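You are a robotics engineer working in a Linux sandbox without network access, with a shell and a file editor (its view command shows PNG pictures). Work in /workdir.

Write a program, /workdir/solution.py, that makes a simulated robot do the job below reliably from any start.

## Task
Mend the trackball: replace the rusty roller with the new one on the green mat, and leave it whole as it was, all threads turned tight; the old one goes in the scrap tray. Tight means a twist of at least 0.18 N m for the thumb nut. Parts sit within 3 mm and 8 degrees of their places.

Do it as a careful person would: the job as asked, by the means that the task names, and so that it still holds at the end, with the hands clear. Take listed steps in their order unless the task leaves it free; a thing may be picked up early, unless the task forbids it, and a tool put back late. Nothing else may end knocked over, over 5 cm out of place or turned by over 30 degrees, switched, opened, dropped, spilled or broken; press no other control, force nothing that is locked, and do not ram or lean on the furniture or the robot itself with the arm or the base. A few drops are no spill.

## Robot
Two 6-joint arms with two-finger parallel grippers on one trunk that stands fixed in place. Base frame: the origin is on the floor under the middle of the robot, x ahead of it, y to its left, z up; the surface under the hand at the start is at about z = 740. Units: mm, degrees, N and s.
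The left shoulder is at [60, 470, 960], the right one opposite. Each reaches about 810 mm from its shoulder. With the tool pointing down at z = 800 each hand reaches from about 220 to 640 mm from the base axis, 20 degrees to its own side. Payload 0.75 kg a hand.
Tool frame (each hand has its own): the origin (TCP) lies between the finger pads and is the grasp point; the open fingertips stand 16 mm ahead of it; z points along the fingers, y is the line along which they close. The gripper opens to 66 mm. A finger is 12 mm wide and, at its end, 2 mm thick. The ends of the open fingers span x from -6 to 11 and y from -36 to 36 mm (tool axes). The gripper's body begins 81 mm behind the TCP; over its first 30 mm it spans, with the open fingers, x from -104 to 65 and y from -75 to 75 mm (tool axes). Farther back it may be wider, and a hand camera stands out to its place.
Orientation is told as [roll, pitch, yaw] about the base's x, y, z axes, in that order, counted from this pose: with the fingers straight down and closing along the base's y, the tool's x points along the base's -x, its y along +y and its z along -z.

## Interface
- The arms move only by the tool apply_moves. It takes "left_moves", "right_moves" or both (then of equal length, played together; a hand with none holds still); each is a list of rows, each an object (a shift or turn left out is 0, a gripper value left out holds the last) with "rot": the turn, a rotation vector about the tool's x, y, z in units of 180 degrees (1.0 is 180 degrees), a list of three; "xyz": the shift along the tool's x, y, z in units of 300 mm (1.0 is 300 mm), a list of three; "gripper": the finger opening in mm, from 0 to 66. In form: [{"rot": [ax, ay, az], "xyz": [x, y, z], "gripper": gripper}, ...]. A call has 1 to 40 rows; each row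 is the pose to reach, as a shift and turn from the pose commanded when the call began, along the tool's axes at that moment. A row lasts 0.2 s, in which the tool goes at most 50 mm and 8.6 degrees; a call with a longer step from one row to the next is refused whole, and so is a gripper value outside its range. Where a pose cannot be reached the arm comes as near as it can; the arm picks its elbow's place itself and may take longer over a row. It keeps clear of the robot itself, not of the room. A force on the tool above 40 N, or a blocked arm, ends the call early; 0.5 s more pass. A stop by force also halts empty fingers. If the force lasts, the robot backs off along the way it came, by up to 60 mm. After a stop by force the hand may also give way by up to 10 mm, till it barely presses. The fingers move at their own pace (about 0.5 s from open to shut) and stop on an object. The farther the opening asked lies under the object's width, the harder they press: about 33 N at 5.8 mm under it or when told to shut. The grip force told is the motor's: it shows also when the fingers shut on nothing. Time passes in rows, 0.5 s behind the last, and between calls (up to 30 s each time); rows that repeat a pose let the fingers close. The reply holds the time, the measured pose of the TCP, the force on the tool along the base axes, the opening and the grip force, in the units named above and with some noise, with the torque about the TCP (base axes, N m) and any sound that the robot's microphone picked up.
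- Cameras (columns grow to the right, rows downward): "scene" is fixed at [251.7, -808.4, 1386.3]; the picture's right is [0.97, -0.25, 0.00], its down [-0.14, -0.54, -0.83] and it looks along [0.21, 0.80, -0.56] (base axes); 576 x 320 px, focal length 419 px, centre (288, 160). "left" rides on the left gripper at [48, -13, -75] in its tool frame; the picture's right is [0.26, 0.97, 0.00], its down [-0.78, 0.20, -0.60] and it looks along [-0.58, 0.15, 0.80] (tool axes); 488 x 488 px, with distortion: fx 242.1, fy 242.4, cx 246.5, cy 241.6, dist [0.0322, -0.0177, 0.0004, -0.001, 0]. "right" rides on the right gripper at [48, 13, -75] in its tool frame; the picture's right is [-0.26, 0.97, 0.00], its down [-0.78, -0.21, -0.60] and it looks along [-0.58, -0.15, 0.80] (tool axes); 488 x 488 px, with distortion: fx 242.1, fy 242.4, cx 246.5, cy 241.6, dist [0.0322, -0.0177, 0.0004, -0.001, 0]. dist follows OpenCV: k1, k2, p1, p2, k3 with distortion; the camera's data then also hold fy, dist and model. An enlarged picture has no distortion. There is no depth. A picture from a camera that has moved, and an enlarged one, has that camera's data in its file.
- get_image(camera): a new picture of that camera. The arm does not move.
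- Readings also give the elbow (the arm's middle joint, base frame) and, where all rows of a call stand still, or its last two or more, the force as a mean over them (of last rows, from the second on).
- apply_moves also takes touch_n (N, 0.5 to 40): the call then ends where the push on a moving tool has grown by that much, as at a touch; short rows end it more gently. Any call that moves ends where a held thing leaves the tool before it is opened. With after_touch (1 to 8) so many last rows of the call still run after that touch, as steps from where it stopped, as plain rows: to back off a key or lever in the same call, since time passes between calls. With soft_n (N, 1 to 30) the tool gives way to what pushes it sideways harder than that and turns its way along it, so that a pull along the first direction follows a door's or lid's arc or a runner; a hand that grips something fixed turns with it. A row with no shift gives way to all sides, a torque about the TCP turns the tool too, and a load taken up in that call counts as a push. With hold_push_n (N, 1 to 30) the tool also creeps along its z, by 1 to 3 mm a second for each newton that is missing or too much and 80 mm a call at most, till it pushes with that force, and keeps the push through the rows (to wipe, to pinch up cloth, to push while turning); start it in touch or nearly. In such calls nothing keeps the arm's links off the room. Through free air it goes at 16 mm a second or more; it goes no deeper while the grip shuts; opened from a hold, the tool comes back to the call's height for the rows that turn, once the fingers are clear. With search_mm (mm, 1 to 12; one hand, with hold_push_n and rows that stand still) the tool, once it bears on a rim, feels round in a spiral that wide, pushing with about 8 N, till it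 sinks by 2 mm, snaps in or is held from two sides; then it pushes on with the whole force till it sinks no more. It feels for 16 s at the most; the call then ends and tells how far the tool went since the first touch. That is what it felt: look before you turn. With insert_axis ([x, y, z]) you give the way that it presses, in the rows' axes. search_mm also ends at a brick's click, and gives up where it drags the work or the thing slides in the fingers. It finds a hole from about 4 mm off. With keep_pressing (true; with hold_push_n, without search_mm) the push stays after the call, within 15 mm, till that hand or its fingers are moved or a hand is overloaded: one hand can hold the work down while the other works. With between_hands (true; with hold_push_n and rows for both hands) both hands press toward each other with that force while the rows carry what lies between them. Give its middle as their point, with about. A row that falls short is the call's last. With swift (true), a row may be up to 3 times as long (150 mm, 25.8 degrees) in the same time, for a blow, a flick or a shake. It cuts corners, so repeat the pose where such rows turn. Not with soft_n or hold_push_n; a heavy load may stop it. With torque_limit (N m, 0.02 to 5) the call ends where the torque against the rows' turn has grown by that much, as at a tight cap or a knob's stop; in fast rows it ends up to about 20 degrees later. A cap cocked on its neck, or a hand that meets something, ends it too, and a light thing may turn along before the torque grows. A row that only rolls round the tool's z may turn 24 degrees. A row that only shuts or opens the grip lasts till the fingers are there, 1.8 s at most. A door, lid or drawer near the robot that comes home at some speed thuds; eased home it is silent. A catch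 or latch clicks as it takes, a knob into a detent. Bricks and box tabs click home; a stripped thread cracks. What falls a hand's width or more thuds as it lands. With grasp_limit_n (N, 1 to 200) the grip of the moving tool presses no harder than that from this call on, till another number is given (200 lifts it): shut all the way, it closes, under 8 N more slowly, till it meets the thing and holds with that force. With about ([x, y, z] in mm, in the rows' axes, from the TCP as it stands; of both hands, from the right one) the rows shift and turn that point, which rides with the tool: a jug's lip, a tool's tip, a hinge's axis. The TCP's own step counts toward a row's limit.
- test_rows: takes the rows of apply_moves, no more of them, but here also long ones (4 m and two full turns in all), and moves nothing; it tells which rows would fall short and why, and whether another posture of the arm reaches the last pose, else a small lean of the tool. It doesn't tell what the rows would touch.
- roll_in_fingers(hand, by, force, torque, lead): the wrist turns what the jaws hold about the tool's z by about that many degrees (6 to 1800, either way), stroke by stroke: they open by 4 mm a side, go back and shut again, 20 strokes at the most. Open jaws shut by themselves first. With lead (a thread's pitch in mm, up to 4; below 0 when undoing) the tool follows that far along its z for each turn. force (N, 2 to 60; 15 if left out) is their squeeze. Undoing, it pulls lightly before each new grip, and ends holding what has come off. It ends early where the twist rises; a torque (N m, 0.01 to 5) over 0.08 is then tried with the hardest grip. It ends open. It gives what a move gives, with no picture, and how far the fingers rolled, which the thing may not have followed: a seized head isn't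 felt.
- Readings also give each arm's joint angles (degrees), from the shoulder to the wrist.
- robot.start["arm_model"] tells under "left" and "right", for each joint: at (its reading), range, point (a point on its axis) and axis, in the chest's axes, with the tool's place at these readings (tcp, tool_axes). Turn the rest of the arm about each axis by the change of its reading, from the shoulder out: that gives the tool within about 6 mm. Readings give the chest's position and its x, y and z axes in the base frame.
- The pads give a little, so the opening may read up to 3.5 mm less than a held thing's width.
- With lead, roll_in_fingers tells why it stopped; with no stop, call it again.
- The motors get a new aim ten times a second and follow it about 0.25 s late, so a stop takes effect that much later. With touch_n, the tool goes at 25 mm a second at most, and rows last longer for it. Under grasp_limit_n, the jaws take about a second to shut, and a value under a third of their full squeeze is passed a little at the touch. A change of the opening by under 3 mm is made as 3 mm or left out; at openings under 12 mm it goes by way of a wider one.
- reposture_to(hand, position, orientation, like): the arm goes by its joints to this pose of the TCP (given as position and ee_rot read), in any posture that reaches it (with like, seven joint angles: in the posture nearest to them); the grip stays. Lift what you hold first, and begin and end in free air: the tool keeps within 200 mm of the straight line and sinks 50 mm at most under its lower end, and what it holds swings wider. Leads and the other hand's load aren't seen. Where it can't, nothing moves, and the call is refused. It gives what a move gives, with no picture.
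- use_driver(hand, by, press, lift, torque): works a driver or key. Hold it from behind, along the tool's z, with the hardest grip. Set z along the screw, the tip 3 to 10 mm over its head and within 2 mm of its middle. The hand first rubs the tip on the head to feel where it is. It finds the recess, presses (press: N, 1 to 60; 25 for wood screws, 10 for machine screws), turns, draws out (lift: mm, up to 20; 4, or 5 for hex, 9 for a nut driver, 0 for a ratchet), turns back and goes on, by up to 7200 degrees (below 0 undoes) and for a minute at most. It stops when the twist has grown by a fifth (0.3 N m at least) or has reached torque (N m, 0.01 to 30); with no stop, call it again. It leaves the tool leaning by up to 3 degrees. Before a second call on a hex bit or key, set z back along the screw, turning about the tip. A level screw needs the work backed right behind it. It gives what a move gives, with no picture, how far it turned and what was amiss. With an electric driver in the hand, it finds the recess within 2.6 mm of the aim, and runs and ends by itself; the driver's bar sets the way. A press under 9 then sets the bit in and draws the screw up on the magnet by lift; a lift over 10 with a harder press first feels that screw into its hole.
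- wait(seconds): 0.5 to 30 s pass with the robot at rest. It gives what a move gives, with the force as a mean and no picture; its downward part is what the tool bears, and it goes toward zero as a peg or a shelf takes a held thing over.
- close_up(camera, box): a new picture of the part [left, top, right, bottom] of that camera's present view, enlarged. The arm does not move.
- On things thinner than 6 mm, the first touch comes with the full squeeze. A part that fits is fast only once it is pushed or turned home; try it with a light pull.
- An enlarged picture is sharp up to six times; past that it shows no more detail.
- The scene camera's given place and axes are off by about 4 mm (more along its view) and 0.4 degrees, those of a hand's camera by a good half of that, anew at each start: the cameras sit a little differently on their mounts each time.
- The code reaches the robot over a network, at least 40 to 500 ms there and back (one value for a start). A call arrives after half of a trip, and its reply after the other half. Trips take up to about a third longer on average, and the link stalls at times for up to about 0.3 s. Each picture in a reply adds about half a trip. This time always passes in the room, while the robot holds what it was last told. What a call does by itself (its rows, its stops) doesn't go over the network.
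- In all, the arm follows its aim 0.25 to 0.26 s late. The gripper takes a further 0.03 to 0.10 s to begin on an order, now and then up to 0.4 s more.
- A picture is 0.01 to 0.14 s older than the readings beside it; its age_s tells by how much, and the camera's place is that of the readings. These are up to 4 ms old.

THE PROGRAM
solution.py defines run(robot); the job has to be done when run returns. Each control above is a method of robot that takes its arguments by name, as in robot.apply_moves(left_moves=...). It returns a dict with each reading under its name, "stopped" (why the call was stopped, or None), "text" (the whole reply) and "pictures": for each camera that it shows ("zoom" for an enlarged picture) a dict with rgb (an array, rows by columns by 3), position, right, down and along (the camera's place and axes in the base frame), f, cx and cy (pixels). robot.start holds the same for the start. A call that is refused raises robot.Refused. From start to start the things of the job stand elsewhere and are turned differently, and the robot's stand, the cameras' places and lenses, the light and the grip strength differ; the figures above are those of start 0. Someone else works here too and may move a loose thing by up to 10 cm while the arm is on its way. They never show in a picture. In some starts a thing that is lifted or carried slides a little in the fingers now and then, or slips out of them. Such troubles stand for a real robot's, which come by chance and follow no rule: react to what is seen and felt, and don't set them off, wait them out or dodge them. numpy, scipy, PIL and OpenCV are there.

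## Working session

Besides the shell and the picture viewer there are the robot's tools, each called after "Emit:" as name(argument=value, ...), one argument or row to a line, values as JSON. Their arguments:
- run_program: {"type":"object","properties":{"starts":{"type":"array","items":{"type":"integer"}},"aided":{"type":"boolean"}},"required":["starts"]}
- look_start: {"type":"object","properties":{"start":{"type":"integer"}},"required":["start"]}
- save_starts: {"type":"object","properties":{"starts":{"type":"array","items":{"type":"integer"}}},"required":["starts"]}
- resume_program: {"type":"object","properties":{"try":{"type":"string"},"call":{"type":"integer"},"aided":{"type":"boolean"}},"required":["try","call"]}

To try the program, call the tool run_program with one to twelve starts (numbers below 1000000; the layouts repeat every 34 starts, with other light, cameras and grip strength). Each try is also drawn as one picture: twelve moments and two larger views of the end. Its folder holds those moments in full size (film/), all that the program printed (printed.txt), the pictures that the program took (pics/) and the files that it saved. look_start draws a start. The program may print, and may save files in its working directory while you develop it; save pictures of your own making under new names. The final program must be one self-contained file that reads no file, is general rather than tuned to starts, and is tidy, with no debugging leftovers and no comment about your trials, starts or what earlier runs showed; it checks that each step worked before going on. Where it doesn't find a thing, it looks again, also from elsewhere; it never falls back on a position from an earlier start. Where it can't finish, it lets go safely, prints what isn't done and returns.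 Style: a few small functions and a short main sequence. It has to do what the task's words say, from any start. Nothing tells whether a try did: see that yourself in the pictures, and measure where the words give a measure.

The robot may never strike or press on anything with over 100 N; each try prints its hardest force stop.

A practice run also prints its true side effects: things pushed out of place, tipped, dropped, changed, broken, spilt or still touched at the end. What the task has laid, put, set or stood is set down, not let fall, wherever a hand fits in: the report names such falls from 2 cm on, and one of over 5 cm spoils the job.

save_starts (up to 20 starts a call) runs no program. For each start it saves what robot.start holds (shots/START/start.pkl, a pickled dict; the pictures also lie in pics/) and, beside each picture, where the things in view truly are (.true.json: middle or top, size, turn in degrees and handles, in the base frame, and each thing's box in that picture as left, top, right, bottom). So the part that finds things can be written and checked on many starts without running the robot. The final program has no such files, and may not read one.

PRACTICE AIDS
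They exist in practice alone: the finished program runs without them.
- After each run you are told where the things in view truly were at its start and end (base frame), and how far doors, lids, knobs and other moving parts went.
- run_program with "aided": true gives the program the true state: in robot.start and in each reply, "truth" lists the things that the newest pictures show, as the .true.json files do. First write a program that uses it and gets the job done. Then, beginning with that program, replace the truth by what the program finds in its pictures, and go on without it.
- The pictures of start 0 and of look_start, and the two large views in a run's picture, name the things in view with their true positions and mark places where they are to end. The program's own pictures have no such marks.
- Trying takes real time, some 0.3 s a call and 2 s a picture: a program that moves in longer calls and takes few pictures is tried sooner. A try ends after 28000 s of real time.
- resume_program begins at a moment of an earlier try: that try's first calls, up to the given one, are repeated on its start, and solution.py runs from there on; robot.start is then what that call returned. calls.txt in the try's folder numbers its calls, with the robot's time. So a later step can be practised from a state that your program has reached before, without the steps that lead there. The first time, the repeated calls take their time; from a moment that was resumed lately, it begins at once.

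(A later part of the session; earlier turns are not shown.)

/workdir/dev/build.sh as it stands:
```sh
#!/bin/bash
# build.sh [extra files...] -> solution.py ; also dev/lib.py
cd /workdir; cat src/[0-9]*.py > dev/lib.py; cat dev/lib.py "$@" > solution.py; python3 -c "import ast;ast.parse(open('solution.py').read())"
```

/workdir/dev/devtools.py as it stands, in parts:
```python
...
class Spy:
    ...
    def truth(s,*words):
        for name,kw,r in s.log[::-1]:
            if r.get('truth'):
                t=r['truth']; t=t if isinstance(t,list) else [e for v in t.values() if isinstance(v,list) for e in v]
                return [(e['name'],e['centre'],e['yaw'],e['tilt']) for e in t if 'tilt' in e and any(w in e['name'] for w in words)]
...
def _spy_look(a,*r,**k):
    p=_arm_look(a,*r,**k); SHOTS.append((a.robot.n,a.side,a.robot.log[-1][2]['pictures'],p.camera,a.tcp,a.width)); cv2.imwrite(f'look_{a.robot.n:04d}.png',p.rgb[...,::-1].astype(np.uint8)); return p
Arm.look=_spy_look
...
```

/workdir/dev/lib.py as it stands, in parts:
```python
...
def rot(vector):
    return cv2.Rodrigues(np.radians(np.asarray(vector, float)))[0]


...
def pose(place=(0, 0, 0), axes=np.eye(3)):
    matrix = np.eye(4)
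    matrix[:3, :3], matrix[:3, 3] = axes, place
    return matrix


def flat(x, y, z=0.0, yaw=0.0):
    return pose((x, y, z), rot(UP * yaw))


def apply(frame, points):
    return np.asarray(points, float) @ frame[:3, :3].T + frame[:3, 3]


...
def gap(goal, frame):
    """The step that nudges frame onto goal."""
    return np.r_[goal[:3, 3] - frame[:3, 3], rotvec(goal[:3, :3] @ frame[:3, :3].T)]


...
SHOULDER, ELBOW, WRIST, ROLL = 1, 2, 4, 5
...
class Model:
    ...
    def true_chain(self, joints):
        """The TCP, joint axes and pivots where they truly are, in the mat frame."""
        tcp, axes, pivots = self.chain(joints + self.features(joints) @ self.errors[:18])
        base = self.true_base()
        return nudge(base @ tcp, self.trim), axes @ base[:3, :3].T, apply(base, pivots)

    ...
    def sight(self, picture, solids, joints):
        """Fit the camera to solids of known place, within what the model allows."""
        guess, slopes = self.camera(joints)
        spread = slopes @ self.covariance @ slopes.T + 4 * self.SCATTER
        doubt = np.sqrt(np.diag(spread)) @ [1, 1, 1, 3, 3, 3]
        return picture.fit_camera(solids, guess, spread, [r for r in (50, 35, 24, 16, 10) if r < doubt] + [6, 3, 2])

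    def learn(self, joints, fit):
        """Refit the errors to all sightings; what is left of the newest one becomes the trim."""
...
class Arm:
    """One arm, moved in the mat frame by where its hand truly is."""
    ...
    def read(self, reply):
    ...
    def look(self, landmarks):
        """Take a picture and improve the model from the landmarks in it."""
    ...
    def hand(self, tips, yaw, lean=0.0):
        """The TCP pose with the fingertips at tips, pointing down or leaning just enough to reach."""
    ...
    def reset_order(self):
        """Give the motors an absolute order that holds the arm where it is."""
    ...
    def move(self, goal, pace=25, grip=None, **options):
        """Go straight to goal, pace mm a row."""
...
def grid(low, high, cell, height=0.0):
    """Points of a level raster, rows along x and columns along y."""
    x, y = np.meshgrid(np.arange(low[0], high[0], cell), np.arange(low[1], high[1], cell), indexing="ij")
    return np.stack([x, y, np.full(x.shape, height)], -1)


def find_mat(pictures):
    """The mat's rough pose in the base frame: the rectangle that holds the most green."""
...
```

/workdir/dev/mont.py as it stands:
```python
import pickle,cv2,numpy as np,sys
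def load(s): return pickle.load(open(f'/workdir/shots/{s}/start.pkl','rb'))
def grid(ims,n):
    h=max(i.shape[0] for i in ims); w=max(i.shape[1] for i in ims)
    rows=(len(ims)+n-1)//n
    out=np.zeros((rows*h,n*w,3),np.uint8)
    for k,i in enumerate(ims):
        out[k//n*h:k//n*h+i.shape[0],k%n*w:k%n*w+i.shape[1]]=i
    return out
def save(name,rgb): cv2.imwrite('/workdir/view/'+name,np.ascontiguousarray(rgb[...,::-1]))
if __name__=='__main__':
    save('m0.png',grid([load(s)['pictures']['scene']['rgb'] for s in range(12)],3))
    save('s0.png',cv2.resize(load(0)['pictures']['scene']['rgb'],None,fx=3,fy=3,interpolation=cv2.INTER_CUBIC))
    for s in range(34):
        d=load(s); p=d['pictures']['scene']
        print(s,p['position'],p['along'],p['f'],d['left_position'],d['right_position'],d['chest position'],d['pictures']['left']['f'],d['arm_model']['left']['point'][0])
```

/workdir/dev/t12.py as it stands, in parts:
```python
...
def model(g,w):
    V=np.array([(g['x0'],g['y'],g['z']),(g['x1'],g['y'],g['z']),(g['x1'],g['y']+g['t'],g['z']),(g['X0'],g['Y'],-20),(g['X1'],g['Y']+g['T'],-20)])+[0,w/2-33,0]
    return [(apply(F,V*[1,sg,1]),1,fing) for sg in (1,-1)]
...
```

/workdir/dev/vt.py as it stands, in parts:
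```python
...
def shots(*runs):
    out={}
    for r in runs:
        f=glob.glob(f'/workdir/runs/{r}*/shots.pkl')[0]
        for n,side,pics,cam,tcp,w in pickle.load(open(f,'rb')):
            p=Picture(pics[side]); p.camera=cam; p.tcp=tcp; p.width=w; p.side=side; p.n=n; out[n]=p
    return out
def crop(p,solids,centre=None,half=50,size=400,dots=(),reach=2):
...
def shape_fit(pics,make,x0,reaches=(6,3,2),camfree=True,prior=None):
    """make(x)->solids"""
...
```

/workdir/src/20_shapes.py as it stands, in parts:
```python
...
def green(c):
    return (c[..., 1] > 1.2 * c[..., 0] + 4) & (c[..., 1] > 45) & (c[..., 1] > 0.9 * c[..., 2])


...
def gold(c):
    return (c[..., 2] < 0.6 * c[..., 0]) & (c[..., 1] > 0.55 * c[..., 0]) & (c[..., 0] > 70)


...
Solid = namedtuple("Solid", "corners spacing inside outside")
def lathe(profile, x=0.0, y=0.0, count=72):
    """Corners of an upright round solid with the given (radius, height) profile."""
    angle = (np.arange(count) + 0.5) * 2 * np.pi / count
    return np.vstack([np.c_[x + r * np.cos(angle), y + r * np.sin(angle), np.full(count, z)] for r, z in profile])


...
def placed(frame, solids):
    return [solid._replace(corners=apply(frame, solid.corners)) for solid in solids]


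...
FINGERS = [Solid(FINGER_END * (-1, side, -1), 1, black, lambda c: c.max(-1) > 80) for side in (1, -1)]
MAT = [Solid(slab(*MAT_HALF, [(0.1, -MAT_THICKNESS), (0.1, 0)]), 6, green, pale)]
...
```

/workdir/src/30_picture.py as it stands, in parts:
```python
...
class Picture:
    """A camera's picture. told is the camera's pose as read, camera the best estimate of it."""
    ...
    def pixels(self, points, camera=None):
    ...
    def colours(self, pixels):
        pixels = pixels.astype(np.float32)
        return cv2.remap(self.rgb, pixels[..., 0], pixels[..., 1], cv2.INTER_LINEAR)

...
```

View /workdir/view/a.png

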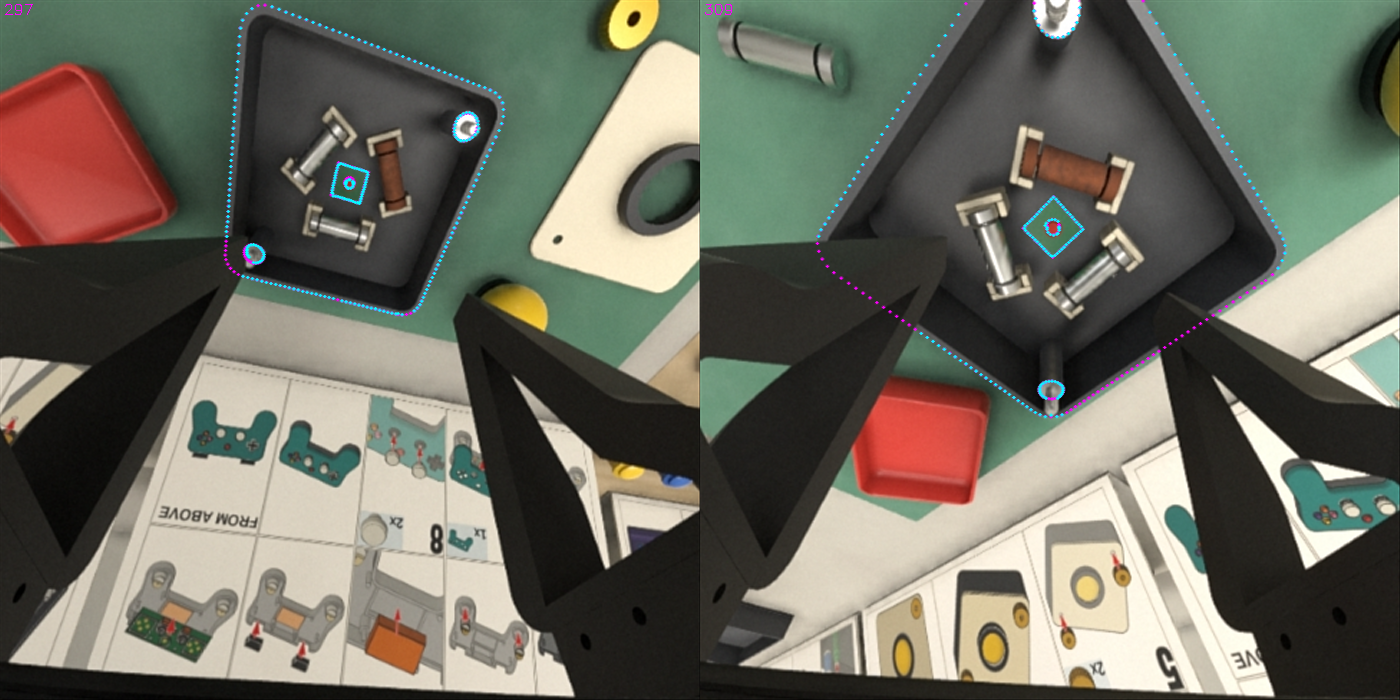

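```bash
cd /workdir; cat > dev/t18.py <<'E'
from vt import *
S=shots('010','011'); C=pickle.load(open('/tmp/cams.pkl','rb'))
for n in C: S[n].camera=C[n]
P=[S[n] for n in (303,306,309,313,317,322)]
F=flat(28.38,.11,0,-.91)
def rect(p,T,z,lo,hi,c=.1): return p.colours(p.pixels(apply(T,grid(lo,hi,c,z))))
for z in range(20,31):
    m=np.array([[rect(p,F@flat(0,0,0,a),z,(12,-26),(42,26),.25) for p in P] for a in (0,120,240)])
    g=np.abs(np.diff(m.mean(1)[...,0],axis=2))[:,20:100]; print(z,round(float(np.sort(g.mean(1),axis=1)[:,-8:].mean()),1),end='; ')
ims=[]
for a in (0,120,240):
    im=np.median([rect(p,F@flat(0,0,0,a),25,(12,-26),(42,26)) for p in P],0).astype(np.uint8)
    for y in range(-25,26): cv2.line(im,(260+10*y,0),(260+10*y,12 if y%5 else 24),(255,0,255),1)
    for x in range(12,42): cv2.line(im,(0,10*(x-12)),(12 if x%5 else 24,10*(x-12)),(255,0,255),1)
    ims.append(im)
T=pose(axes=rot((0,90,0)))
notgreen=lambda c:~green(c)
brown=lambda c:(c[...,0]>1.3*c[...,1])
def roller(r,h,ins,out): return Solid(apply(T,lathe([(r-.4,-h),(r,.4-h),(r,h-.4),(r-.4,h)])),1,ins,out)
mk=lambda x:placed(F@flat(0,0,0,120)@flat(x[0],x[1],x[2],90+x[3]),[roller(x[4],x[5],brown,lambda c:~brown(c))])
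x=shape_fit(P,mk,[26.9,0,22.5,0,6.35,19],(4,2,2),False); ims.append(crop(P[2],mk(x),half=60,size=520)[100:400])
Q=[S[n] for n in (331,334,309,306)]
mk=lambda x:placed(flat(*x[:4]),[roller(x[4],x[5],anything,green)])
x=shape_fit(Q,mk,[-83,-25,6.5,31,6.35,19],(6,3,2),False); ims.append(crop(Q[0],mk(x),half=60,size=520)[100:400])
Q=[S[n] for n in (217,266,269,271,273,214)]
mk=lambda x:placed(flat(x[0],x[1]),[Solid(lathe([(x[2],0),(x[2],x[3])]),2,dark,green)])
x=shape_fit(Q,mk,[85.5,140.5,19.25,8],(4,2,2),False)
Q=[S[n] for n in (325,328)]
im=np.mean([rect(p,np.eye(4),14,(-70,-176),(-40,-124)) for p in Q],0).astype(np.uint8); ims.append(im)
Q=[S[n] for n in (269,271,273)]
ball=lambda r:lathe([(r*np.cos(a),r*np.sin(a)) for a in np.linspace(-1.55,1.55,36)])
mk=lambda x:placed(flat(*x[:3]),[Solid(ball(x[3]),2,gold,lambda c:~gold(c))])
x=shape_fit(Q,mk,[28.4,0,39.3,25.4],(6,2,2),False)
save('a.png',tile(ims,3))
E
time python3 dev/t18.py
```

```text
20 11.3; 21 14.0; 22 17.1; 23 19.1; 24 19.1; 25 17.2; 26 14.1; 27 11.9; 28 11.2; 29 10.3; 30 8.8; x [26.9   0.25 22.66 -0.02  5.86 19.64] 
  n,med|r| [(601, 0.36)]
x [-84.06 -24.74   7.31  30.46   5.49  19.34] 
  n,med|r| [(270, 0.59)]
x [ 85.24 140.53  18.91   8.78] 
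  n,med|r| [(263, 0.14)]
x [28.38  0.16 39.14 25.41] 
  n,med|r| [(255, 0.16)]
real	0m2.639s
user	0m2.654s
sys	0m0.207s
```

View /workdir/view/a.png

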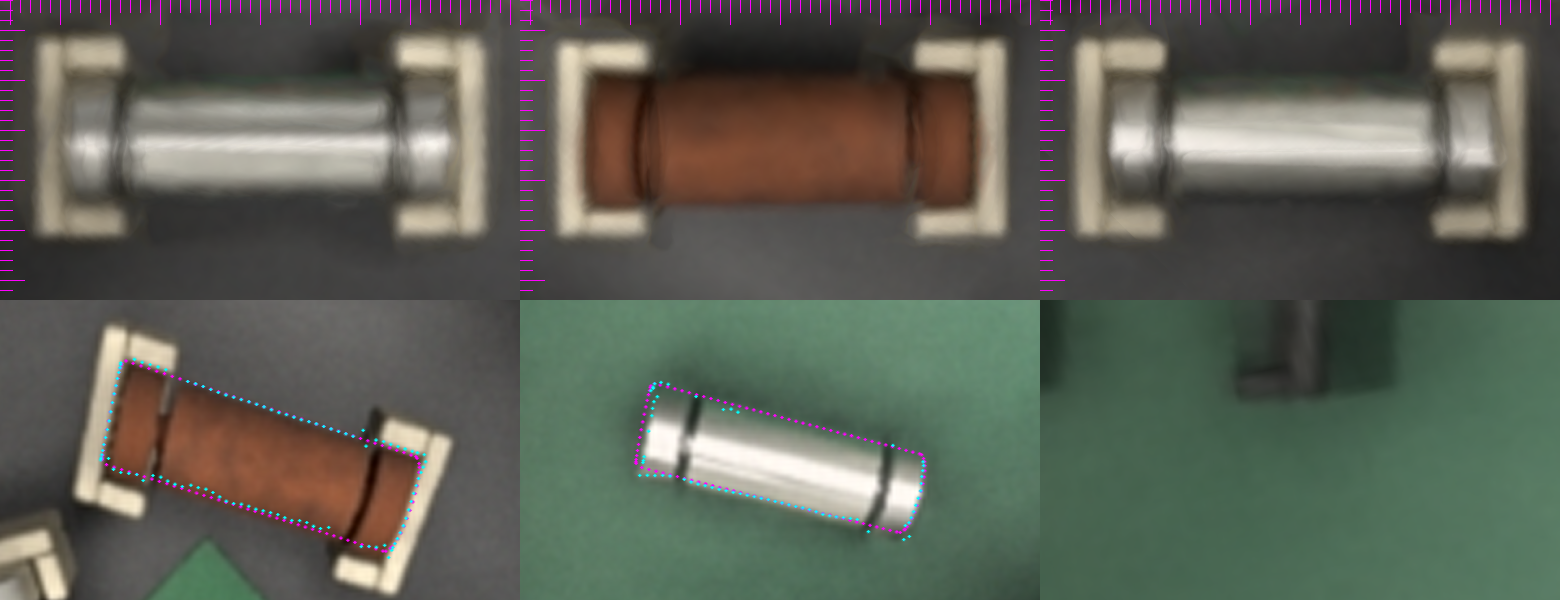

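```bash
cd /workdir; python3 - <<'E'
p='dev/devtools.py'; s=open(p).read()
s=s.replace("p.camera,a.tcp,a.width))","p.camera,a.tcp,a.width,a.joints.copy(),a.robot.truth('')))")
open(p,'w').write(s)
p='dev/vt.py'; s=open(p).read()
s=s.replace("for n,side,pics,cam,tcp,w in","for n,side,pics,cam,tcp,w,*more in").replace("p.n=n;","p.n=n; p.more=more;")
open(p,'w').write(s)
E
cat > dev/e8.py <<'E'
def experiment(robot):
    base=inv(find_mat(robot.start['pictures']))
    L=Arm(robot,'left',base); R=Arm(robot,'right',base)
    def park(a,s): a.move(a.hand(apply(base,(330,s*400,1000)),0))
    for a,s in ((R,-1),(L,1)):
        a.model.learn(None,a.model.sight(Picture(robot.start['pictures'][a.side]),FINGERS,None)); a.look(MAT); a.reset_order()
    park(R,-1)
    for a,s in ((L,1),(R,-1)):
        sh=a.model.true_chain(a.joints)[2][SHOULDER]; out=[]
        for x,y,z,yaw in [(-60,110,200,-15),(-20,200,110,50),(-40,180,90,110),(0,60,130,-90),(-60,40,110,-140),(-120,30,130,-15),(90,0,130,-15),(-120,200,130,-15)]:
            y=max(y,s*sh[1]-np.sqrt(610**2-(x-sh[0])**2))
            a.move(a.hand((x,s*y,z),s*yaw)); t=a.tcp; pic=a.look(MAT); out.append('%.1f/%d'%(norm(gap(a.tcp,t)[:3]),pic.located.hits.sum()))
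        park(a,s); print(*out)
E
dev/build.sh dev/devtools.py dev/e8.py
```

```text
(no output)
```

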